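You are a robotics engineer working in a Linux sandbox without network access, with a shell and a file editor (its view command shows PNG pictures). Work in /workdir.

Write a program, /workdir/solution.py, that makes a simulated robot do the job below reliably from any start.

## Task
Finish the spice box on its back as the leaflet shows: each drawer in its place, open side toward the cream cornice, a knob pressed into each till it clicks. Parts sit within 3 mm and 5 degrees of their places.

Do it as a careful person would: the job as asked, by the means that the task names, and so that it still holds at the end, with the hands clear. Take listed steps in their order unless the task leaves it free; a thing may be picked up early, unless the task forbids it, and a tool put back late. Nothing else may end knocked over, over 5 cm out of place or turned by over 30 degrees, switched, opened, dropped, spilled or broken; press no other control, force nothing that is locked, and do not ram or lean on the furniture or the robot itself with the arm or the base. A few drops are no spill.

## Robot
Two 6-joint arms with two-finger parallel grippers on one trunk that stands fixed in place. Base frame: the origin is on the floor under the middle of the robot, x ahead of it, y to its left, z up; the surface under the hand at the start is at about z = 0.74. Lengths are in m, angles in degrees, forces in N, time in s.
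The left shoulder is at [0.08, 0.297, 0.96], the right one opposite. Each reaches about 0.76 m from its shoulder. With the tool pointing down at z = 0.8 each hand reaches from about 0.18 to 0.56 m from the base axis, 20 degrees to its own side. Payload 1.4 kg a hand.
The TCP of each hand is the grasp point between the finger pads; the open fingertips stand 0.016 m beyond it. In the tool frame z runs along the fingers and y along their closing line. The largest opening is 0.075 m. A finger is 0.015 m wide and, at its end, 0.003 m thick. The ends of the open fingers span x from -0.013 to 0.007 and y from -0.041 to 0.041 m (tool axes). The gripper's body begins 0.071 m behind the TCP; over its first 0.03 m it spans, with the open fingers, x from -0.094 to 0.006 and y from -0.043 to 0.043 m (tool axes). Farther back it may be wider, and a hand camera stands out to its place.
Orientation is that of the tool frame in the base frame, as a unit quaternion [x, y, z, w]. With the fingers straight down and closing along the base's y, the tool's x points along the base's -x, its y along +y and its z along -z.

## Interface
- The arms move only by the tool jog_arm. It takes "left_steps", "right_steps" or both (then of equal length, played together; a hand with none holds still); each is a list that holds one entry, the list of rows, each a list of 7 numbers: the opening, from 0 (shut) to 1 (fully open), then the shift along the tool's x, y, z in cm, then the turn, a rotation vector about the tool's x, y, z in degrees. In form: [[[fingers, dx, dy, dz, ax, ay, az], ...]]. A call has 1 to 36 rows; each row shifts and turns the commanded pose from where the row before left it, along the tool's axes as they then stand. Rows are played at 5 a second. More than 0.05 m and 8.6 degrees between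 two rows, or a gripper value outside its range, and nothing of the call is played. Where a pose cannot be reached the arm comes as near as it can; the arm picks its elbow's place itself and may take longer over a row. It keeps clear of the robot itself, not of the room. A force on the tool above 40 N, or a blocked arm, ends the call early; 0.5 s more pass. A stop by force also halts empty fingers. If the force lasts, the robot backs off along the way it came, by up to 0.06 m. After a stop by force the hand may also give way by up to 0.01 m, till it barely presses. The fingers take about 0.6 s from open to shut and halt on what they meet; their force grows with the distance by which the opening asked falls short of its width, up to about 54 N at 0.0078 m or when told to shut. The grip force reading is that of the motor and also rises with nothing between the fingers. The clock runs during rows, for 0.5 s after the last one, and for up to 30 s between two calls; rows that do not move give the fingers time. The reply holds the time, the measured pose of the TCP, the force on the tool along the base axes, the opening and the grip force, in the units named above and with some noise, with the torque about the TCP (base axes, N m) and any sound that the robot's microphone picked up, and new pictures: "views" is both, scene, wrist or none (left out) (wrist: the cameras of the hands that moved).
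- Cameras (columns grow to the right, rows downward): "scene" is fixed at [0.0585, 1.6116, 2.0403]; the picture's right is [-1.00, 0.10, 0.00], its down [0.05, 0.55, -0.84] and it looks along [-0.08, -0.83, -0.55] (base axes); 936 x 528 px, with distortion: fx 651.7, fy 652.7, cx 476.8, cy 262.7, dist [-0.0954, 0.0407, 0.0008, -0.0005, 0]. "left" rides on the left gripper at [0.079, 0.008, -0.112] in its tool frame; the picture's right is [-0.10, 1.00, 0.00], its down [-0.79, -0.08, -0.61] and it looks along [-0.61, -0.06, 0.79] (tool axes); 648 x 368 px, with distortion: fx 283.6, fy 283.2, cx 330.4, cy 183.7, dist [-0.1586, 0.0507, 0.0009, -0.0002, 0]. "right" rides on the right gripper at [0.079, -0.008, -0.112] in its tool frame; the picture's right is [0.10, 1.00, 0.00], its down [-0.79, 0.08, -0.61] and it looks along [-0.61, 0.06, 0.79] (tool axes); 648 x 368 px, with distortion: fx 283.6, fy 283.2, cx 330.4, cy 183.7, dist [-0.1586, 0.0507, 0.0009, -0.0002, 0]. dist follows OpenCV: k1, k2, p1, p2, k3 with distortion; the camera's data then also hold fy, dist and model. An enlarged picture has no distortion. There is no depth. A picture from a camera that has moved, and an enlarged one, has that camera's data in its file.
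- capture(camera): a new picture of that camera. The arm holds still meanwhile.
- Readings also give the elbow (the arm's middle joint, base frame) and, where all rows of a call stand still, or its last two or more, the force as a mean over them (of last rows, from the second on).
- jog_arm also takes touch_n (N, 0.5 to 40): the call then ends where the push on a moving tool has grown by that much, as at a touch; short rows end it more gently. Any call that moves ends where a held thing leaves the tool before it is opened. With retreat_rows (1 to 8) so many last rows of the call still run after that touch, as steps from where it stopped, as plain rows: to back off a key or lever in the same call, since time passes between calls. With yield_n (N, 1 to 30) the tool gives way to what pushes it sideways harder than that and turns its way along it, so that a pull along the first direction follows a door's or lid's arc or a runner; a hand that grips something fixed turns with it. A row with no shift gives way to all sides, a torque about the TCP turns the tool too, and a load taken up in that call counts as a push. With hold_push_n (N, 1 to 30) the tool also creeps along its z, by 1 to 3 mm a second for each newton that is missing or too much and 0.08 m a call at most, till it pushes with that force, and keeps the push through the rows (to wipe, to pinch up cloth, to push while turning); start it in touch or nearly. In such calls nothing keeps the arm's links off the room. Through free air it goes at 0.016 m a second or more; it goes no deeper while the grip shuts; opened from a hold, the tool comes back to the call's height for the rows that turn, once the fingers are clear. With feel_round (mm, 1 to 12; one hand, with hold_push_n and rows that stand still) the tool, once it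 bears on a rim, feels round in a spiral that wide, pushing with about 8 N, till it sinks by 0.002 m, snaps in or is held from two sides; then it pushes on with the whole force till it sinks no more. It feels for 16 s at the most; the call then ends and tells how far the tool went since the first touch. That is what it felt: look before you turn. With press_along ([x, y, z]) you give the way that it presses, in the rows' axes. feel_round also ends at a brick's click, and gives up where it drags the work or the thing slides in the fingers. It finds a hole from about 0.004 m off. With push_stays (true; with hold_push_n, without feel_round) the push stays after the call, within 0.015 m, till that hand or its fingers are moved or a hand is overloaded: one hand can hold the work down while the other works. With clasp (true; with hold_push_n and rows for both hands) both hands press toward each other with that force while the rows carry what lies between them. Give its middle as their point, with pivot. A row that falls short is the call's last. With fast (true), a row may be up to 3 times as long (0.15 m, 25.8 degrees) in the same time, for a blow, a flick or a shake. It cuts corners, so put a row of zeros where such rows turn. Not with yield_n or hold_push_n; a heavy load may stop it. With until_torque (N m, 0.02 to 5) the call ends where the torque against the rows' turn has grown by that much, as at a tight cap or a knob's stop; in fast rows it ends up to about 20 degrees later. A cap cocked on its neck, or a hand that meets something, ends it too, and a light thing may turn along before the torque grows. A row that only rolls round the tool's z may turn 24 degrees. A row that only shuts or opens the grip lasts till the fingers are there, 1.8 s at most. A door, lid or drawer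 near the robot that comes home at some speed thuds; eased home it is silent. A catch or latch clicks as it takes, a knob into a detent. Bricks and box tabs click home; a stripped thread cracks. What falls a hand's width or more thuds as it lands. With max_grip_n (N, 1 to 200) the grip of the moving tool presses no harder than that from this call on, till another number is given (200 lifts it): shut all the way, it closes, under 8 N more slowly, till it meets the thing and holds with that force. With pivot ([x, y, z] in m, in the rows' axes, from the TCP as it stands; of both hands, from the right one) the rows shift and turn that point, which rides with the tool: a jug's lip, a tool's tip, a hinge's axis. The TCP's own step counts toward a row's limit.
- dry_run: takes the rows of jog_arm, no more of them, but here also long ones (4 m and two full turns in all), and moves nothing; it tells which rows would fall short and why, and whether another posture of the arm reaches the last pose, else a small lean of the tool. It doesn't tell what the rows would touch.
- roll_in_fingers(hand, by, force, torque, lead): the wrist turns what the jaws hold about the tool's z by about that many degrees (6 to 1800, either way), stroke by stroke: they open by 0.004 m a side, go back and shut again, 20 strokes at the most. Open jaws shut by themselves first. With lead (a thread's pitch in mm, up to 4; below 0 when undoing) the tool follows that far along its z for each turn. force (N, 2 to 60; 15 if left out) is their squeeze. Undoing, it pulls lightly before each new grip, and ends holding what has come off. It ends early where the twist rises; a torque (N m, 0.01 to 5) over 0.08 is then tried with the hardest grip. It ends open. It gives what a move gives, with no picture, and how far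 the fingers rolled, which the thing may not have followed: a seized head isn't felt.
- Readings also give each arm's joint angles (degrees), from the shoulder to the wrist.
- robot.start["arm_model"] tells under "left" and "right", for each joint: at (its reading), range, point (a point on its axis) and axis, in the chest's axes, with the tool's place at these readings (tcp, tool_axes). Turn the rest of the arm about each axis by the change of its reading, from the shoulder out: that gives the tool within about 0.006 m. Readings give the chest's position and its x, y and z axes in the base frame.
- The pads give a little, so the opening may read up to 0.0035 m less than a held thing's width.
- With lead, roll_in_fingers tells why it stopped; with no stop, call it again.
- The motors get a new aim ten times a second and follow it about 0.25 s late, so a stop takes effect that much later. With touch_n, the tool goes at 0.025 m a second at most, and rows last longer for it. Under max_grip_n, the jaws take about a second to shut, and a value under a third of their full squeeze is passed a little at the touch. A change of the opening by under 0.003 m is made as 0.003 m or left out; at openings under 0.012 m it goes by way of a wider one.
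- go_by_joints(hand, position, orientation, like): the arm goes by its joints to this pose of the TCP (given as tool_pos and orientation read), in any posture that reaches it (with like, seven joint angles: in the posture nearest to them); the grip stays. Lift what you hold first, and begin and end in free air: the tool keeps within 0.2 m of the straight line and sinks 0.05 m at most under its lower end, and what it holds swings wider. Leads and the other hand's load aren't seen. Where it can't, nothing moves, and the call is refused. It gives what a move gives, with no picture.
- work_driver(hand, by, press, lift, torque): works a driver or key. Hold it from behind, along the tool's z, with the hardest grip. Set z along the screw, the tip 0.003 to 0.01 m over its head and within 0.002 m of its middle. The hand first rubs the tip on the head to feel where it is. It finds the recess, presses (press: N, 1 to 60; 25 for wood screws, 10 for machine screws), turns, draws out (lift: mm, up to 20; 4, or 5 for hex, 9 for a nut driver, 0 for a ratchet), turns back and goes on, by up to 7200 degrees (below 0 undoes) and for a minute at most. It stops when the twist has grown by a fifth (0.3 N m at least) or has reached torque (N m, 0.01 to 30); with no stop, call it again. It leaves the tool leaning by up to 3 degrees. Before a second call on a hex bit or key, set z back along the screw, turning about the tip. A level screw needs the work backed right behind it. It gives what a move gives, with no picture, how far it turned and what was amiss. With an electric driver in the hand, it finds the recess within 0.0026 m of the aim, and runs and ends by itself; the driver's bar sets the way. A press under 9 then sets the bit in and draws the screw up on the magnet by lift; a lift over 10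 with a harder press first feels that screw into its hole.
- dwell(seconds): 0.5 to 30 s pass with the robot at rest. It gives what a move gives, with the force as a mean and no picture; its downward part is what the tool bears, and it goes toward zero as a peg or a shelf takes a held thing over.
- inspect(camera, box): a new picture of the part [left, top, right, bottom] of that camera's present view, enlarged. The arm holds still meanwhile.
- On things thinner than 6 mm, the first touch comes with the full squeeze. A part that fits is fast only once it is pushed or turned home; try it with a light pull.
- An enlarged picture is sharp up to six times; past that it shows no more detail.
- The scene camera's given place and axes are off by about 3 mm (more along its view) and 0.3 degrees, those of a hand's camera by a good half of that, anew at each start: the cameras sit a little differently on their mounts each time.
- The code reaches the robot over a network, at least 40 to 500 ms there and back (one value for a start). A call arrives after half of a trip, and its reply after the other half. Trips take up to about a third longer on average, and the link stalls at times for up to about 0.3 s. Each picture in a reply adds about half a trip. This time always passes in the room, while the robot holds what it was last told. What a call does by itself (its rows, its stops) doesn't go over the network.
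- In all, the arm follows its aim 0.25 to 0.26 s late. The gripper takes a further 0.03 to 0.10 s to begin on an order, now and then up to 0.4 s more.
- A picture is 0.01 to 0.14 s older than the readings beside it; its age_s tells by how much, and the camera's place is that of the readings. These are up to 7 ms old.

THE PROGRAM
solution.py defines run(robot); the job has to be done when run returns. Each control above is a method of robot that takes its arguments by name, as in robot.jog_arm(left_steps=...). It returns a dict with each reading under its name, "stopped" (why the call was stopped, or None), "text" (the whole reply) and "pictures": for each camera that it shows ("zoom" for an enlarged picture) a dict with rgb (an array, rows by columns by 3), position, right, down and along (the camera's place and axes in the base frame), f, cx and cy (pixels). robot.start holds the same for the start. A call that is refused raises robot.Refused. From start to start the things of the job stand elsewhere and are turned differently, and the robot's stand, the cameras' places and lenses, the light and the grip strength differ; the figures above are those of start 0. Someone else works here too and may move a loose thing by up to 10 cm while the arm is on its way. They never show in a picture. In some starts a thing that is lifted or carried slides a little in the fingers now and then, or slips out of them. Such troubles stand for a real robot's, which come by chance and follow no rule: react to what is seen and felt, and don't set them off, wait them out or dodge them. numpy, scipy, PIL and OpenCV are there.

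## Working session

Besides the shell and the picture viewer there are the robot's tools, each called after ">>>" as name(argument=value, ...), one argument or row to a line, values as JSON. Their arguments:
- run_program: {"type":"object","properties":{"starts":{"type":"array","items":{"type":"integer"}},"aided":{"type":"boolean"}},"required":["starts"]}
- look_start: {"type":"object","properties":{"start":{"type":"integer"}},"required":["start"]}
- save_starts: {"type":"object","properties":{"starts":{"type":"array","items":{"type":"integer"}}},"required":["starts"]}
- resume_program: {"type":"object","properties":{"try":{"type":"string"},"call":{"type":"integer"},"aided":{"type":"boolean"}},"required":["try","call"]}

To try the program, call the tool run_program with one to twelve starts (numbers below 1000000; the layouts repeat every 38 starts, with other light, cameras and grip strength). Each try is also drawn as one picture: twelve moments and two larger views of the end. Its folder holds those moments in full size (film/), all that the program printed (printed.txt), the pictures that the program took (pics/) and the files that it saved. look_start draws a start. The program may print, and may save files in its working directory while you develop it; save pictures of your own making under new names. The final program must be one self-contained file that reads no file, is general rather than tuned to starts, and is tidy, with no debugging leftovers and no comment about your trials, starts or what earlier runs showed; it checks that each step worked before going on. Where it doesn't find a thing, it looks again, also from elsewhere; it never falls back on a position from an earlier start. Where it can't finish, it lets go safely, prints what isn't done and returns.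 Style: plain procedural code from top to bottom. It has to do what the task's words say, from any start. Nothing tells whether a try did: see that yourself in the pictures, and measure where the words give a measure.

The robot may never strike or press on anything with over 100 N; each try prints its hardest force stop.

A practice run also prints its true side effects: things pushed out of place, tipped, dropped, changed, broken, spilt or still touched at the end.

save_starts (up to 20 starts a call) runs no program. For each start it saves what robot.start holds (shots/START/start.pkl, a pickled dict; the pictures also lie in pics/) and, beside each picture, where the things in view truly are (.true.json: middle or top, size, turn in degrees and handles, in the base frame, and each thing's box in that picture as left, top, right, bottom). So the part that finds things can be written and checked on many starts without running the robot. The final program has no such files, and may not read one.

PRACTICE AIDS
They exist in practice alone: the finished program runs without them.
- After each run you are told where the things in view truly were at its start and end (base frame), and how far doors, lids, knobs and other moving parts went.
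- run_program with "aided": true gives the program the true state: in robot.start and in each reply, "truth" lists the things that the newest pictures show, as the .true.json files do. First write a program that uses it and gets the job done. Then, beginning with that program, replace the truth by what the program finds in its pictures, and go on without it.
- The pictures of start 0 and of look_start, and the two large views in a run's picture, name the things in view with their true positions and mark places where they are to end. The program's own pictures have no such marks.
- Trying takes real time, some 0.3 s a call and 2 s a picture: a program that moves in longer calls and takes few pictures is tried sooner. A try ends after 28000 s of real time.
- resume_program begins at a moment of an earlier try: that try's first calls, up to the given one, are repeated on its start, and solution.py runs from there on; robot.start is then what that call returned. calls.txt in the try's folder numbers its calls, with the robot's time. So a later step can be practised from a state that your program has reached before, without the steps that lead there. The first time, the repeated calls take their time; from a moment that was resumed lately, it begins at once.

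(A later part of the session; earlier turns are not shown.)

```bash
cd /workdir && sed -n 1,360p src/p5_work.py
```

```text
# ---------------------------------------------------------------- looking for things

def table_points(centre=None, radius=1.0):
    """Points over the table and the box at which a loose thing may lie."""
    points = lattice((*AREA[0] + 0.02, BOARD + 0.01), (*AREA[1] - 0.03, BOARD + 0.01), 0.02)
    points = points[(abs(points[:, 0] - 0.01) > 0.1) | (abs(points[:, 1]) > 0.135)]
    points = np.vstack([points, lattice((-0.05, -0.1, 0.01), (0.05, 0.1, 0.01), 0.02)])
    return points if centre is None else points[length(points[:, :2] - centre[:2]) < radius]


def look_over(job, points):
    """Fresh pictures of some points, from both arms as need be."""
    job.shots, wanted = [], np.full(len(points), 2)
    arms = sorted(job.arms, key=lambda arm: length(points.mean(0) - arm.root[:3, 3]))
    for arm in arms:
        mine = (arm is arms[1]) | (length(points - arm.root[:3, 3]) < length(points - arms[1].root[:3, 3]) + 0.1)
        if (wanted[mine] > 0).mean() > 0.05 if mine.any() else False:
            use(job, arm)
            wanted[mine] = survey(job, arm, points[mine], wanted[mine])
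    return job.shots


def lose(job, thing):
    log("  LOST", thing.name)  #dbg
    if thing.pose is not None:
        thing.last_seen, thing.pose = middle(thing), None
    map_room(job)


def bounds(points, margin):
    return corners(grown(np.array([points.min(0), points.max(0)]), margin))


def surroundings(thing, margin):
    return bounds(carried(thing.pose, np.vstack(thing.shape.solids)), margin)


def fit_near(shape, frame, shot, resting=True):
    """The better of a shape's fits in one picture: from a pose, and from where the edges draw that pose."""
    key = keyed(frame[:3, 3], [shot])[0] if shape is KNOB and resting else shot
    matches = []
    for start in (frame, slid(shape, frame, key, 9 * MM, resting)):
        eye = carried(inverse(start), shot.pose[:3, 3])
        if shape is KNOB:
            end_on = not resting and unit(eye)[2] > 0.7
            matches.append(fit_knob(start, [shot], [key], 0.03 if end_on else 6, (3, 3, 1.5) if resting else 2))
        elif resting:
            start = fit(shape.front, start, [shot], loose_in(start, (0.02, 0.02, 5), (4, 4, 0.3)), (12, 8, 6)).pose
            matches.append(fit(shape.outline, start, [shot], loose(1.5, 2), (5, 4, 3, 2, 2)))
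        else:
            seat, give = inverse(shot.tool) @ start, 1 if len(shape.outline(eye)) > len(shape.front(eye)) else 0.05
            start = fit(shape.outline, start, [shot], loose_in(seat, (0.1, 5 * give, 0.1), (4, 1, 4)), (12, 8, 6)).pose
            matches.append(fit(shape.outline, start, [shot], loose(1.5 * give, 2), (5, 4, 3, 2, 2)))
    return matches[int(worth(matches[1]) > 1.1 * worth(matches[0]))]


def see_again(job, arm, thing, margin=10 * MM):
    """Measure a loose thing in an enlarged picture. Gives the picture, or None if the thing is not there."""
    shot = photograph(job, arm, surroundings(thing, margin))
    eye = shot.pose[:3, 3]
    for other in job.drawers:
        if other.pose is not None and not other.done and length(middle(other) - eye) < length(middle(thing) - eye):
            paint(shot.free, shot, carried(other.pose, other.shape.solids[0]), 0)
    match = fit_near(thing.shape, thing.pose, shot)
    if thing.shape is KNOB and match.share < 0.7:
        match = max(match, knob_at(job, thing.pose[:3, 3], [shot], margin + 6 * MM), key=lambda match: match.share)
    log("  see", thing.name, f"zoom {shot.zoom:.1f} hits {match.hits} share {match.share:.2f}", untwist(inverse(thing.pose) @ match.pose) / np.r_[[DEG] * 3, [MM] * 3], match.pose[:3, 3] / MM)  #dbg
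    if match.share < (0.58 if thing.shape is KNOB else 0.45) or match.hits < 25:
        lose(job, thing)
        return None
    thing.pose = (laid_flat(match, shot) if thing.shape is KNOB else match).pose
    if thing.shape is KNOB: log("   lean", np.arccos(match.pose[2, 2]) // DEG, np.arccos(thing.pose[2, 2]) // DEG)  #dbg
    return shot


def face(job, thing, arms):
    """Bring the camera of one of some arms to where it shows a thing whole. Tells whether one can."""
    points, options = surroundings(thing, 3 * MM), []
    points = points[points[:, 2] > middle(thing)[2]]
    for arm in arms:
        postures = viewpoints(job, arm, middle(thing), 0.16, 0.34)
        eyes = camera_at(arm, postures)[:, None, :3, 3]
        shown = (sighted_from(arm, postures, points) & unblocked(job, points, eyes, thing)).mean(1)
        gain = 3 * shown + unit(eyes[:, 0] - middle(thing))[:, 2] - 2 * length(eyes[:, 0] - middle(thing))
        options += [(gain.max() + 0.4 * (arm is job.active), arm, postures[gain.argmax()])] if len(gain) else []
    if options:
        _, arm, posture = max(options, key=lambda option: option[0])
        use(job, arm)
        travel(job, arm, posture)
    return bool(options)


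def look_closer(job, thing, margin):
    """Measure a loose thing from a place that shows it whole. Tells whether it is there."""
    if not face(job, thing, job.arms):
        lose(job, thing)
        return False
    return see_again(job, job.active, thing, margin) is not None


def follow_hunches(job, knob):
    """Look closer at the places where a lost knob may lie, till one of them shows it."""
    for _ in range(5):
        if knob.pose is not None or not job.hunches or overdue(job):
            break
        knob.pose = job.hunches.pop(0)
        map_room(job)
        if not (is_new(job, knob.pose, knob) and look_closer(job, knob, 14 * MM) and is_new(job, knob.pose, knob)):
            knob.pose = None


def search(job, thing):
    """Look for a lost thing around where it was, then all over the table. Tells whether it is found."""
    near = np.zeros((0, 3)) if thing.last_seen is None else table_points(thing.last_seen, 0.15)
    job.knobs.sort(key=lambda knob: knob is not thing)
    for points in (near, table_points()):
        if len(points) and thing.pose is None and not overdue(job):
            job.surveyed = False
            map_room(job)
            shots = look_over(job, points)
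            job.surveyed = True
            map_room(job)
            if shots:
                (find_knobs if thing.shape is KNOB else find_drawers)(job, shots)
        if thing.shape is KNOB:
            follow_hunches(job, thing)
    thing.last_seen = None
    map_room(job)
    return thing.pose is not None


def study_sides(job, drawer):
    """Look at a drawer from more sides till it is plain which one is open."""
    for _ in range(5):
        if side_known(drawer):
            return True
        grids, options = side_points(drawer)[:, ::12, ::9].reshape(len(drawer.votes), -1, 3), []
        normals = (drawer.pose @ drawer.shape.sides)[:, :3, 0]
        for arm in job.arms:
            postures = viewpoints(job, arm, middle(drawer), 0.15, 0.33, 20 * MM)
            cameras = camera_at(arm, postures)
            eyes, gain = cameras[:, None, :3, 3], 0
            for grid, normal, vote in zip(grids, normals, drawer.votes):
                shown = in_view(arm.lens, pixels(arm.lens, carried(inverse(cameras), grid)))
                facing = np.clip(unit(eyes[:, 0] - grid.mean(0)) @ normal / 0.55, 0, 1)
                gain = gain + (shown & unblocked(job, grid, eyes, drawer)).all(1) * facing ** 2 * min(np.exp(vote), 1)
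            gain = gain * job.random.uniform(0.85, 1, len(gain)) * (1 if arm is job.active else 0.7)
            options += [(gain.max(), arm, postures[gain.argmax()])] if len(gain) else []
        if not options:
            break
        _, arm, posture = max(options, key=lambda option: option[0])
        use(job, arm)
        travel(job, arm, posture)
        shot = see_again(job, arm, drawer)
        if shot is None:
            return False
        judge_sides(job, drawer, [shot])
        log("  sides", drawer.name, drawer.votes)  #dbg
    return drawer.votes[0] - drawer.votes[1:].max() > 0.5


# ---------------------------------------------------------------- taking and setting down

def over(job, arm, tool, least, room=12 * MM):
    """A posture above a pose, high enough for the hand and its load to travel to."""
    tips, rest = moving_parts(arm)
    joints, slack = joints_for(arm, raised(arm, tool, least + np.arange(0, 90, 8) * MM, tips))
    joints = joints[:max(np.cumprod(slack > 0.5 * DEG).sum(), 1)]
    return joints[np.minimum(free_room(job, arm, joints, np.vstack([tips, rest])), room).argmax()]


def glide(job, arm, goal, pace=0.25, push=None):
    """Move the tool along a straight line."""
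    start = tool_now(arm)
    motion = untwist(inverse(start) @ goal)
    shares = np.linspace(0, 1, int(length(motion[3:]) / (20 * MM)) + 2)[1:]
    return follow(job, arm, joints_for(arm, start @ twist(shares[:, None] * motion))[0], pace, push)


def rise(job, arm, least):
    """Lift the hand into free air, out from beneath the beam first."""
    start = tool_now(arm)
    above, top = raised(arm, start, 22 * MM, moving_parts(arm)[0]), tool_at(arm, over(job, arm, start, least))
    if length((above - start)[:2, 3]) > 2 * MM:
        glide(job, arm, above)
    glide(job, arm, top)


def set_fingers(job, arm, opening):
    play(job, arm, arm.joints, grip=opening / FULL_OPENING, still=3)


def gripping(arm, grasp):
    return -5 * MM < arm.opening - grasp.width < (3 * MM if grasp.square else 13 * MM)


def take(job, arm, thing, grasp):
    """Pick a thing up. Gives the hold: the thing, the grasp and the thing's seat in the tool's frame; or None."""
    arm.grip, planned = 1.0, thing.pose
    posture = over(job, arm, planned @ grasp.pose, 35 * MM)
    hidden = in_the_open(arm, carried(planned, thing.shape.skin), camera_at(arm, posture)[:3, 3]).mean() < 0.7
    for aside in (hidden, True)[:1 + (thing.shape is KNOB)]:
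        thing.pose = planned
        map_room(job)
        if not (aside and face(job, thing, [arm])):
            travel(job, arm, posture)
        if see_again(job, arm, thing) is not None:
            break
    else:
        return None
    if thing.shape is KNOB:
        thing.pose = spun_like(thing.pose, planned)
    change = untwist(inverse(planned) @ thing.pose)
    if length(change[3:]) > 5 * MM or length(change[:3]) > 8 * DEG:
        return None
    tool = thing.pose @ grasp.pose
    set_fingers(job, arm, grasp.opening)
    if aside:
        travel(job, arm, over(job, arm, tool, 35 * MM))
    above = raised(arm, tool, 22 * MM, hand_points(grasp.opening)[0])
    arrived = (glide(job, arm, above) and settle(job, arm, above, PAD, 2 * MM, 2 * DEG, tries=4) < 4
               and glide(job, arm, shift(MM * UP) @ tool, 0.15)
               and settle(job, arm, tool, PAD, MM, 1.5 * DEG, tries=6) < 3)
    if arrived:
        set_fingers(job, arm, 0)
    log("  take", arrived, arm.opening / MM, untwist(inverse(tool) @ tool_now(arm)) / np.r_[[DEG] * 3, [MM] * 3])  #dbg
    if not arrived or not gripping(arm, grasp):
        thing.failed.append((arm, tool))
        set_fingers(job, arm, grasp.opening)
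        rise(job, arm, 35 * MM)
        return None
    seat = inverse(tool_now(arm)) @ thing.pose
    if grasp.square or thing.shape is not KNOB:
        seat = twist(untwist(seat @ grasp.pose) * (0, 1, 0, 1, 0, 1)) @ inverse(grasp.pose)
    arm.halted, arm.load, thing.pose = middle(thing), carried(seat, thing.shape.skin), None
    map_room(job)
    rise(job, arm, 35 * MM)
    return SimpleNamespace(thing=thing, grasp=grasp, seat=seat)


def spun_like(frame, other):
    """A knob's frame, spun about its axis to agree with another frame."""
    relative = inverse(frame) @ other
    return frame @ turn("z", np.arctan2(relative[1, 0] - relative[0, 1], relative[0, 0] + relative[1, 1]))


def let_go(job, arm, opening):
    set_fingers(job, arm, opening)
    arm.load = np.zeros((0, 3))


def see_held(job, arm, hold, also=()):
    """Measure anew how a thing sits in the fingers. Gives the picture, or None where that does not tell."""
    shape = hold.thing.shape
    points = carried(tool_now(arm) @ hold.seat, np.vstack(shape.solids))
    shot = photograph(job, arm, np.vstack([bounds(points, 6 * MM), *also]))
    matches = []
    for pivot in (0, 8, -8, 18, -18, 32, -32):
        start = shot.tool @ shift(PAD) @ turn("y", pivot * DEG) @ shift(-PAD) @ hold.seat
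        match = fit_near(shape, start, shot, False)
        askew = untwist(inverse(shot.tool) @ match.pose @ inverse(hold.seat))
        oddness = 2 * length(askew[[0, 2]]) * (shape is not KNOB) + 0.4 * abs(askew[1])
        matches.append((worth(match) * (1 - oddness), match))
        if pivot == 0 and match.share > 0.68 and abs(askew[1]) < 4 * DEG:
            break
    _, match = max(matches, key=lambda match: match[0])
    log("  held", hold.thing.name, f"zoom {shot.zoom:.1f} hits {match.hits} share {match.share:.2f} of {len(matches)}", untwist(inverse(shot.tool @ hold.seat) @ match.pose) / np.r_[[DEG] * 3, [MM] * 3])  #dbg
    if match.share < 0.45 or match.hits < 20:
        return None
    seat = inverse(shot.tool) @ match.pose
    hold.seat = spun_like(seat, hold.seat) if shape is KNOB else seat
    arm.load = carried(hold.seat, shape.skin)
    return shot


def set_down(job, arm, hold, target):
    """Stand or lay a held thing on the board. Where it meets something on the way, that spot is shunned."""
    thing, grasp = hold.thing, hold.grasp
    travel(job, arm, over(job, arm, target @ inverse(hold.seat), 25 * MM))
    if gripping(arm, grasp) and (grasp.square or thing.shape is not KNOB):
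        see_held(job, arm, hold)
    if not gripping(arm, grasp):
        return False
    tool, centre = target @ inverse(hold.seat), hold.seat[:3, 3]
    tool = shift((BOARD - carried(tool, arm.load)[:, 2].min()) * UP) @ tool
    glide(job, arm, shift(5 * MM * UP) @ tool)
    for tries in (0, 3):
        settle(job, arm, shift(4 * MM * UP) @ tool, centre, 2.5 * MM, 1.5 * DEG, tries=tries)
        if carried(tool_now(arm), centre)[2] - carried(tool, centre)[2] > (13 - tries) * MM:
            job.hunches.insert(0, lying_knob(job, carried(target, thing.shape.middle), 0))
            return False
    dip(job, arm, centre, carried(tool, centre)[2] - MM)
    if not gripping(arm, grasp):
        return False
    place = carried(tool_now(arm) @ hold.seat, thing.shape.middle) - carried(target, thing.shape.middle)
    thing.pose = shift(place * (1, 1, 0)) @ target
    let_go(job, arm, grasp.opening)
    map_room(job)
    rise(job, arm, 35 * MM)
    set_fingers(job, arm, FULL_OPENING)
    see_again(job, arm, thing, 20 * MM)
    return True


def put_away(job, arm, hold):
    """Empty the hand after a mishap: set down what it still holds, or note where it lost it."""
    for _ in range(3):
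        rise(job, arm, 25 * MM)
        places, costs = resting_places(job, hold.thing.shape, tool_now(arm) @ hold.seat)
        if arm.opening < 4 * MM or len(places) == 0:
            break
        hold.grasp = SimpleNamespace(**{**vars(hold.grasp), "width": arm.opening})
        tools = places @ inverse(hold.seat)
        costs += np.minimum(strain(job, arm, tools, hold.grasp.opening, 40 * MM),
                            10 - 10 * np.minimum(joints_for(arm, tools)[1], 0.1))
        if set_down(job, arm, hold, places[costs.argmin()]):
            return
    let_go(job, arm, FULL_OPENING)
    hold.thing.last_seen = arm.halted
    rise(job, arm, 70 * MM)


def nudge(job, thing):
    """Push a thing that no grasp can take. Tells whether a way to do so was found."""
    push = plan_nudge(job, thing)
    if push is None:
        return False
    arm, (start, end) = push
    log("NUDGE", thing.name, arm.name, carried(start, FINGERTIP) / MM, carried(end, FINGERTIP) / MM, start[:3, 2])  #dbg
    use(job, arm)
    set_fingers(job, arm, 0)
    travel(job, arm, over(job, arm, start, 25 * MM))
    glide(job, arm, shift(2 * MM * UP) @ start)
    if settle(job, arm, start, FINGERTIP, 2 * MM, 3 * DEG, tries=4) < 2:
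        glide(job, arm, end, 0.15)
        thing.pose = shift(0.8 * (end - start)[:3, 3]) @ thing.pose
    rise(job, arm, 35 * MM)
    set_fingers(job, arm, FULL_OPENING)
    map_room(job)
    look_closer(job, thing, 25 * MM)
    return True


def shoulder_step(arm, joints, tip, height):
    """The posture in which the shoulder alone has brought a point of the tool to a height."""
    step = np.eye(6)[1]
    now, then = carried(tool_at(arm, np.array([joints, joints + step * DEG])), tip)[:, 2]
    return joints + step * DEG * (height - now) / (then - now)


def dip(job, arm, tip, height):
    """Lower a point of the tool by the shoulder alone, whose arc no other joint's sticking can bend."""
    aim = arm.aim.copy()
    aim[1] = shoulder_step(arm, arm.joints, tip, height)[1] + trail(arm, arm.joints, 1)[1]
    return play(job, arm, aim, pace=0.08)


def poise(job, arm, entry, tip, gap, within, lean, tries):
```

```bash
cd /workdir && sed -n 360,720p src/p5_work.py; cat src/p6_run.py
```

```text
def poise(job, arm, entry, tip, gap, within, lean, tries):
    """Settle a little above a pose, on the shoulder's arc through it."""
    above = tool_at(arm, shoulder_step(arm, joints_for(arm, entry)[0], tip, carried(entry, tip)[2] + gap))
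    miss, askew = carried(above, tip) - carried(tool_now(arm), tip), untwist(inverse(above) @ tool_now(arm))[:3]
    if length(miss) > 7 * MM or miss[2] > 0.75 * gap or length(askew) > 2 * lean:
        glide(job, arm, shift(2 * MM * UP) @ above)
    return settle(job, arm, entry, tip, within, lean, gap, tries)


# ---------------------------------------------------------------- the drawers

def hide_load(shot):
    for offset in np.eye(3)[:len(shot.arm.load)] * 2 * MM:
        paint(shot.free, shot, carried(shot.tool, np.vstack([shot.arm.load + offset, shot.arm.load - offset])), 0)
    return shot


def box_seen(job, arm):
    """Look at the box past the hand's load. Gives the shift from true places to those that the arm goes by, or None."""
    shot = hide_load(photograph(job, arm))
    if not anchor(job, shot, BOX, 70):
        return None
    return camera_at(arm, shot.joints, shot.way) @ shot.seat @ inverse(shot.pose)


def follow_box(job, arm):
    """Look at the whole box, to find it again if it has been moved."""
    marks = lattice((-0.14, -0.2, 0), (0.14, 0.2, 0), 0.04)
    postures = viewpoints(job, arm, np.zeros(3), 0.27, 0.38)
    if len(postures) == 0:
        return
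    merit = sighted_from(arm, postures, marks, 0.5).mean(1) - 0.1 * abs(postures - arm.joints).max(1)
    travel(job, arm, postures[merit.argmax()])
    shot = hide_load(photograph(job, arm))
    believed = shot.pose
    if find_box(shot, BOX, turn("z", np.arange(-30, 31, 6) * DEG) @ believed) is not None:
        change = twist(untwist(shot.pose @ inverse(believed)) * (0, 0, 1, 1, 1, 0))
        if length(carried(change, marks) - marks).max() > 5 * MM:
            move_box(job, change)


def hover(job, arm, tool, least):
    """Go above a pose at the box and look at it. Gives the shift from true places to those that the arm goes by."""
    for again in (False, True):
        if again:
            follow_box(job, arm)
        travel(job, arm, over(job, arm, tool, least, 6 * MM))
        drift = box_seen(job, arm)
        if drift is not None:
            return drift
    return np.eye(4)


def leaning(toe, way, aside, height, tilt):
    """A drawer's pose over its cell, leaning toward a lower corner that stands aside; in mm and degrees."""
    lean = twist(np.r_[np.cross(UP, way) * tilt * DEG, 0, 0, 0])
    return shift(toe * (1, 1, 0) + (aside * way + height * UP) * MM) @ lean @ shift(-toe)


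def lower_drawer(job, arm, hold, cell, toe, way, end):
    """Push a dipped corner into the cell's, right the drawer and lower it while it follows. Gives its depth."""
    tip = carried(hold.seat, toe)
    push = bearing(arm, tip, 1.7 * way - UP)
    if carried(tool_now(arm), tip)[2] < cell[2, 3] - 2.5 * MM and play(job, arm, arm.aim + push, pace=0.1, still=2):
        for height in (-8, -18, -34, end):
            goal = cell @ leaning(toe, way, 0, height, 0)
            glide(job, arm, goal @ inverse(hold.seat), 0.12, push=push * (height > -20))
            miss = inverse(goal) @ tool_now(arm) @ hold.seat
            log("  lowered", way, height, untwist(miss)[:3] / DEG, (carried(miss, toe) - toe) / MM, arm.force)  #dbg
            if (length(carried(miss, toe) - toe) > 11 * MM or length(untwist(miss)[:3]) > 6 * DEG
                    or not gripping(arm, hold.grasp)):
                break
    feet = np.c_[corners(hold.thing.shape.block[:, :2]), np.full(4, DRAWER_FOOT[2])]
    return -carried(inverse(cell) @ tool_now(arm) @ hold.seat, feet)[:, 2].max()


def insert_drawer(job, arm, hold, target):
    """Dip one corner of a held drawer into its cell, lower the drawer and let it go."""
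    drawer, grasp, tried = hold.thing, hold.grasp, np.zeros(4)
    ways = np.array([(1, 1, 0), (1, -1, 0), (-1, 1, 0), (-1, -1, 0)])
    toes = drawer.shape.block[1] * ways + DRAWER_FOOT
    for _ in range(4):
        drift = hover(job, arm, shift(-DRAWER_FOOT) @ cell_pose(drawer) @ inverse(hold.seat), 14 * MM)
        if not gripping(arm, grasp):
            return False
        see_held(job, arm, hold)
        cell, hand = drift @ cell_pose(drawer), inverse(hold.seat)
        entries = cell @ np.array([leaning(toe, way, -3, 0, 6) for toe, way in zip(toes, ways)]) @ hand
        costs = strain(job, arm, entries, grasp.opening, 8 * MM) + tried + job.random.uniform(0, 0.1, 4)
        if np.isinf(costs.min()) or not -22 * MM < carried(hand, PAD)[2] < 2 * MM:
            log("  no entry", costs, carried(hand, PAD) / MM)  #dbg
            return False
        best = costs.argmin()
        tip = carried(hold.seat, toes[best])
        tried[best] += 0.5
        glide(job, arm, shift(10 * MM * UP) @ entries[best])
        poise(job, arm, entries[best], tip, 6 * MM, 1.6 * MM, 1.2 * DEG, 4)
        if not gripping(arm, grasp):
            return False
        dip(job, arm, tip, cell[2, 3] - 7 * MM)
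        log("  dipped", (carried(tool_now(arm), tip) - cell[:3, 3] - toes[best] * (1, 1, 0)) / MM)  #dbg
        end = max(target[2, 3], 3 * MM - carried(hand, FINGERTIP)[2]) + DRAWER_FOOT[2]
        depth = lower_drawer(job, arm, hold, cell, toes[best], ways[best], end / MM)
        if not gripping(arm, grasp):
            return False
        if depth > 9 * MM:
            let_go(job, arm, min(grasp.width + 8 * MM, FULL_OPENING))
            drawer.pose, drawer.last_seen = cell_pose(drawer), cell[:3, 3]
            map_room(job)
            rise(job, arm, 35 * MM)
            return True
        play(job, arm, arm.joints)
        glide(job, arm, shift(86 * MM * UP) @ cell @ hand)
    return False


def press(job, thing, top, forces):
    """Press on a point of a thing with shut fingers, harder and harder till it snaps. Tells whether a hand can."""
    tools = shift(top) @ pointing(*lattice((0, 0), (345, 32), 8).T) @ shift(-FINGERTIP)
    map_room(job, without=thing)
    costs = [strain(job, arm, shift(3 * MM * UP) @ tools, 0, 15 * MM) + 0.7 * length(tools[:, :2, 2])
             + 0.3 * (arm is not job.active) for arm in job.arms]
    map_room(job)
    choice, best = np.unravel_index(np.argmin(costs), np.shape(costs))
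    arm, tool = job.arms[choice], tools[best]
    snaps = arm.snaps
    if np.isfinite(np.min(costs)):
        use(job, arm)
        set_fingers(job, arm, 0)
        tool = hover(job, arm, tool, 15 * MM) @ tool
        poise(job, arm, tool, FINGERTIP, 7 * MM, 1.3 * MM, 3 * DEG, 4)
        dip(job, arm, FINGERTIP, carried(tool, FINGERTIP)[2] - 2 * MM)
        touch = arm.aim
        for force in forces:
            pushing = touch + bearing(arm, FINGERTIP, -force * UP)
            if arm.snaps > snaps or not play(job, arm, pushing, pace=0.12, still=3):
                break
            log("  press", force, (carried(tool_now(arm), FINGERTIP) - carried(tool, FINGERTIP)) / MM, arm.force)  #dbg
        play(job, arm, touch, pace=0.25)
        rise(job, arm, 30 * MM)
    return bool(np.isfinite(np.min(costs)))


def front_in_cell(job, arm, drawer):
    """How far a drawer's front stands out of its cell; None where the pictures from here do not show it there."""
    drift = box_seen(job, arm)
    if drift is None:
        return None
    cell, plate = drift @ cell_pose(drawer), drawer.shape.plate
    shot = photograph(job, arm, carried(cell, corners(plate * (1.2, 1.2, -3))))
    outline = np.vstack([dotted(rectangle(*plate, 0), 3 * MM), HOLE])
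    matches = [fit(lambda eye: outline, shift(height * MM * UP) @ cell, [shot], loose(0.5, (0.5, 0.5, 2)), (4, 3, 2))
               for height in range(0, 61, 3)]
    match = max(matches, key=lambda match: match.hits - 300 * match.pose[2, 3])
    points = lattice(*plate * (0.8, 0.8, 0), 6 * MM)
    points = carried(match.pose, points[length(points) > 8 * MM])
    shades = np.log(sample(shot.tone, project(shot, points)).mean(-1) + 0.01)[visible(shot, points)]
    unlike = length(plate_tint(drawer.shape, match.pose, [shot]) - TINTS[drawer.name])
    log("  in cell", f"share {match.share:.2f} {match.hits} even {shades.std():.2f} unlike {unlike:.2f}", (inverse(cell) @ match.pose)[:3, 3] / MM)  #dbg
    plain = match.share > 0.45 and len(shades) > 20 and unlike + 2 * shades.std() < 0.48
    return (inverse(cell) @ match.pose)[2, 3] if plain else None


def height_in_cell(job, drawer):
    """Look for a drawer in its cell: from here, from a better place, and once the box is found anew."""
    arm, front = job.active, carried(cell_pose(drawer), corners(drawer.shape.plate * (1, 1, 0)))
    set_fingers(job, arm, FULL_OPENING)
    drawer.pose = shift(30 * MM * UP) @ cell_pose(drawer)
    map_room(job)
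    for look in range(0 if sighted_from(arm, arm.joints[None], front).all() else 1, 3):
        if look == 2:
            follow_box(job, job.active)
        if look == 0 or face(job, drawer, job.arms):
            height = front_in_cell(job, job.active, drawer)
            if height is not None:
                return height
    return None


def seat_drawer(job, drawer):
    """See that a drawer has slid home, and push it there if it sticks."""
    for presses in range(4):
        height = height_in_cell(job, drawer)
        if height is None:
            break
        home = height < (4.5 if presses else 2) * MM
        drawer.pose = shift(height * (not home) * UP) @ cell_pose(drawer)
        map_room(job)
        if home:
            return True
        press(job, drawer, drawer.pose[:3, 3] - (12 * MM, 0, 0), (5, 9))
    drawer.pose = None
    map_room(job)
    return False


# ---------------------------------------------------------------- the knobs

def see_hole(shot, hole, shape):
    """A drawer's hole, moved across the view to where a picture shows its front beside the held knob."""
    dots = np.vstack([dotted(rectangle(*grown(shape.plate, 0.2 * MM), -0.3 * MM), 2 * MM),
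                      circle(-0.4 * MM * UP, 4.2 * MM, 24)])
    ray, stiffness = unit(hole[:3, 3] - shot.pose[:3, 3]), loose((0.05, 0.05, 0.5), 1.5)
    stiffness[3:, 3:] += np.outer(ray, ray) / (0.1 * MM) ** 2
    match = fit(lambda eye: dots, hole, [hide_load(shot)], stiffness, (9, 6, 4, 3, 2))
    move = (match.pose - hole)[:3, 3]
    log("  hole", f"{match.share:.2f} {match.hits}", move / MM)  #dbg
    plain = shot.pose[2, 3] > 25 * MM and match.hits > 14 and match.share > 0.45 and length(move) < 3.5 * MM
    return shift(move * plain) @ hole


def insert_knob(job, arm, hold, target):
    """Set a held knob's peg into a drawer's hole and let it go. The pictures tell least along the view."""
    grasp, mouth = hold.grasp, shift(-PEG_END - KNOB_SEAT * UP - target[:3, 3] * (1, 1, 0)) @ target
    hole = centre = shift(target[:3, 3] * (1, 1, 0))
    low = 48 * MM - (mouth @ inverse(hold.seat) @ arm.mount)[2, 3]
    for along, across in ((0, 0), (1.8, 0), (-1.8, 0), (0, 0), (3.4, 0.8), (-3.4, -0.8), (0, 1.6), (0, -1.6)):
        if across == 0 == along:
            hole = hover(job, arm, centre @ mouth @ inverse(hold.seat), max(low, 10 * MM)) @ centre
        for _ in range(2):
            if not gripping(arm, grasp):
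                return False
            shot = see_held(job, arm, hold, [carried(hole, HOLE[:, :3] * 2)])
            hole = hole if shot is None else see_hole(shot, hole, NARROW if target[0, 3] > 0 else WIDE)
            sideways = unit(tool_now(arm)[:3, 1] * (1, 1, 0))
            aim = hole[:3, 3] + (along * np.cross(UP, sideways) + across * sideways) * MM
            entry, tip = shift(aim) @ mouth @ inverse(hold.seat), carried(hold.seat, PEG_END)
            if np.isinf(strain(job, arm, entry[None], 27 * MM, 6 * MM)[0]):
                log("  no entry")  #dbg
                return False
            poise(job, arm, entry, tip, 4 * MM, 0.7 * MM, 2 * DEG, 4)
        dip(job, arm, tip, hole[2, 3] - 9 * MM)
        play(job, arm, arm.aim + bearing(arm, tip, -2.5 * UP), pace=0.15, still=2)
        depth = hole[2, 3] - carried(tool_now(arm), tip)[2]
        log("  peg", (along, across), (carried(tool_now(arm), tip) - hole[:3, 3]) / MM, arm.force)  #dbg
        play(job, arm, arm.joints, pace=0.25)
        if depth > 5.5 * MM and gripping(arm, grasp):
            let_go(job, arm, min(grasp.opening, 31 * MM))
            hold.thing.pose = target
            map_room(job)
            rise(job, arm, 25 * MM)
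            return True
        glide(job, arm, shift(9 * MM * UP) @ entry)
    return False


def drawer_under(job, knob):
    """The drawer in whose hole a knob stands, if any."""
    for drawer in job.drawers:
        if drawer.done and drawer.knob is None and knob.pose[2, 2] > 0.87:
            miss = knob.pose[:3, 3] - drawer.pose[:3, 3]
            if length(miss[:2]) < 10 * MM and miss[2] < KNOB_SEAT + 10 * MM:
                return drawer
    return None


def stands_in(job, knob, drawer):
    """Whether a knob is seen in a drawer's hole: from here, from a better place, or once the box is found anew."""
    arm, seat = job.active, shift(KNOB_SEAT * UP) @ drawer.pose
    set_fingers(job, arm, FULL_OPENING)
    for look in range(0 if sighted_from(arm, arm.joints[None], seat[None, :3, 3]).all() else 1, 3):
        if look == 2:
            follow_box(job, job.active)
        knob.pose = seat
        seen = look_closer(job, knob, 10 * MM) if look else see_again(job, arm, knob) is not None
        if seen and drawer_under(job, knob) is drawer:
            knob.pose = seat
            return True
    return False


def seat_knob(job, knob, drawer):
    """Press a knob that stands in its hole till it has snapped in, and see that it stays there."""
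    for presses in range(4):
        if not stands_in(job, knob, drawer):
            break
        if sum(arm.snaps for arm in job.arms) > knob.snaps or presses == 3:
            drawer.knob = knob
        if drawer.knob is knob or not press(job, knob, knob.pose[:3, 3] + 8 * MM * UP, (16, 22, 28)):
            break
    map_room(job)
    return drawer.knob is knob


# ---------------------------------------------------------------- the job

def bring_home(job, thing):
    """Bring one thing to its place, by as many moves as it takes."""
    is_knob = thing.shape is KNOB
    for _ in range(8):
        if overdue(job) or thing.pose is None and not search(job, thing):
            break
        thing.snaps = sum(arm.snaps for arm in job.arms)
        if is_knob and drawer_under(job, thing) is not None:
            if seat_knob(job, thing, drawer_under(job, thing)):
                return True
            continue
        if not is_knob and not study_sides(job, thing):
            continue
        move = plan_move(job, thing)
        if move is None and look_closer(job, thing, 14 * MM):
            move = plan_move(job, thing)
        if move is None:
            if thing.pose is None or nudge(job, thing):
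                continue
            break
        arm, grasp = move.hold
        log("MOVE", thing.name, arm.name, f"cost {move.cost:.2f}", "to", move.drawer and move.drawer.name, thing.pose[:3, 3] / MM, move.target[:3, 3] / MM, "tilt", np.arccos(-0.9999 * (thing.pose @ grasp.pose)[2, 2]) // DEG, np.arccos(-0.9999 * (move.target @ grasp.pose)[2, 2]) // DEG, grasp.square, DBG.t)  #dbg
        use(job, arm)
        hold = take(job, arm, thing, grasp)
        if hold is None:
            continue
        step = set_down if move.drawer is None else insert_knob if is_knob else insert_drawer
        if not step(job, arm, hold, move.target):
            put_away(job, arm, hold)
        elif step is insert_knob and seat_knob(job, thing, move.drawer):
            return True
        if step is insert_drawer and (thing.pose is None or over_block(middle(thing), CARCASS)):
            if seat_drawer(job, thing):
                return True
    return False


def get_ready(robot):
    """Find the box, learn both arms' errors and find the loose things. Gives None if the box is not seen."""
    def thing(name, shape):
        return SimpleNamespace(name=name, shape=shape, pose=None, last_seen=None, done=False, knob=None, failed=[])

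    job = SimpleNamespace(robot=robot, arms=[new_arm(name, robot.start) for name in SHOULDERS], shots=[],
                          drawers=[thing(name, NARROW if x > 0 else WIDE) for name, (x, _) in CELLS.items()],
                          knobs=[thing("knob", KNOB) for _ in CELLS], leaflet=shift((0.16, 0, TABLE)),
                          board=np.eye(4), surveyed=False, ready=False, hunches=[], random=np.random.default_rng(0))
    for arm in job.arms:
        arm.lens = develop(arm, robot.start["pictures"][arm.name])
        regain_aim(job, arm)
    find_trunk(job)
    job.active, points = job.arms[1], table_points()
    wanted = np.full(len(points), 2)
    for arm, other in (job.arms, job.arms[::-1]):
        use(job, arm)
        if not meet_box(job, arm):
            return None
        if not other.sights:
            other.root = arm.root @ shift(other.shoulder - arm.shoulder)
        find_trunk(job)
        study_box(job, arm, 9)
        find_trunk(job)
        shots = [shot for shot in job.shots if shot.arm is arm]
        arm.board_tint = board_tint(shots)
        wanted -= sighted_from(arm, np.array([shot.joints for shot in shots]), points).sum(0)
        mine = (points[:, 1] * arm.shoulder[1] > 0) | bool(other.sights)
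        wanted[mine] = survey(job, arm, points[mine], wanted[mine])
    find_trunk(job)
    find_leaflet(job, job.shots)
    find_drawers(job, job.shots)
    find_knobs(job, job.shots)
    job.surveyed = job.ready = True
    map_room(job)
    return job


def do_all(job, things):
    """Place some things, the farthest first; come back to those that fail."""
    for _ in range(3):
        left = [thing for thing in things if not thing.done]
        while left:
            left.sort(key=lambda thing: np.inf if thing.pose is None else -thing.pose[0, 3] * (thing.shape is KNOB))
            thing = left.pop(0)
            thing.done = bring_home(job, thing)
            log("RESULT", thing.name, thing.done, DBG.t)  #dbg
            dump(job, f"d{DBG.calls}")  #dbg


def run(robot):
    robot = Counted(robot)  #dbg
    job = get_ready(robot)
    if job is None:
        print("Nothing is done: the spice box was not found.")
        return
    dump(job, "ready")  #dbg
    job.shots = []  #dbg
    do_all(job, job.drawers)
    do_all(job, job.knobs[:sum(drawer.done for drawer in job.drawers)])
    park(job, job.active)
    for drawer in job.drawers:
        if not drawer.done or drawer.knob is None:
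            print(f"Not done: the {drawer.name} drawer", "has no knob." if drawer.done else "is not in its place.")
    import resource; print(DBG.calls, DBG.t, resource.getrusage(0).ru_maxrss // 1000, "MB", round(time.process_time()), "s cpu")  #dbg
```

```bash
sleep 45; tail -n 12 /tmp/f1.txt; pgrep -af fuzz
```

```text
793 1128.2000000001194 283 MB 94 s cpu
seed 1 done 793
```

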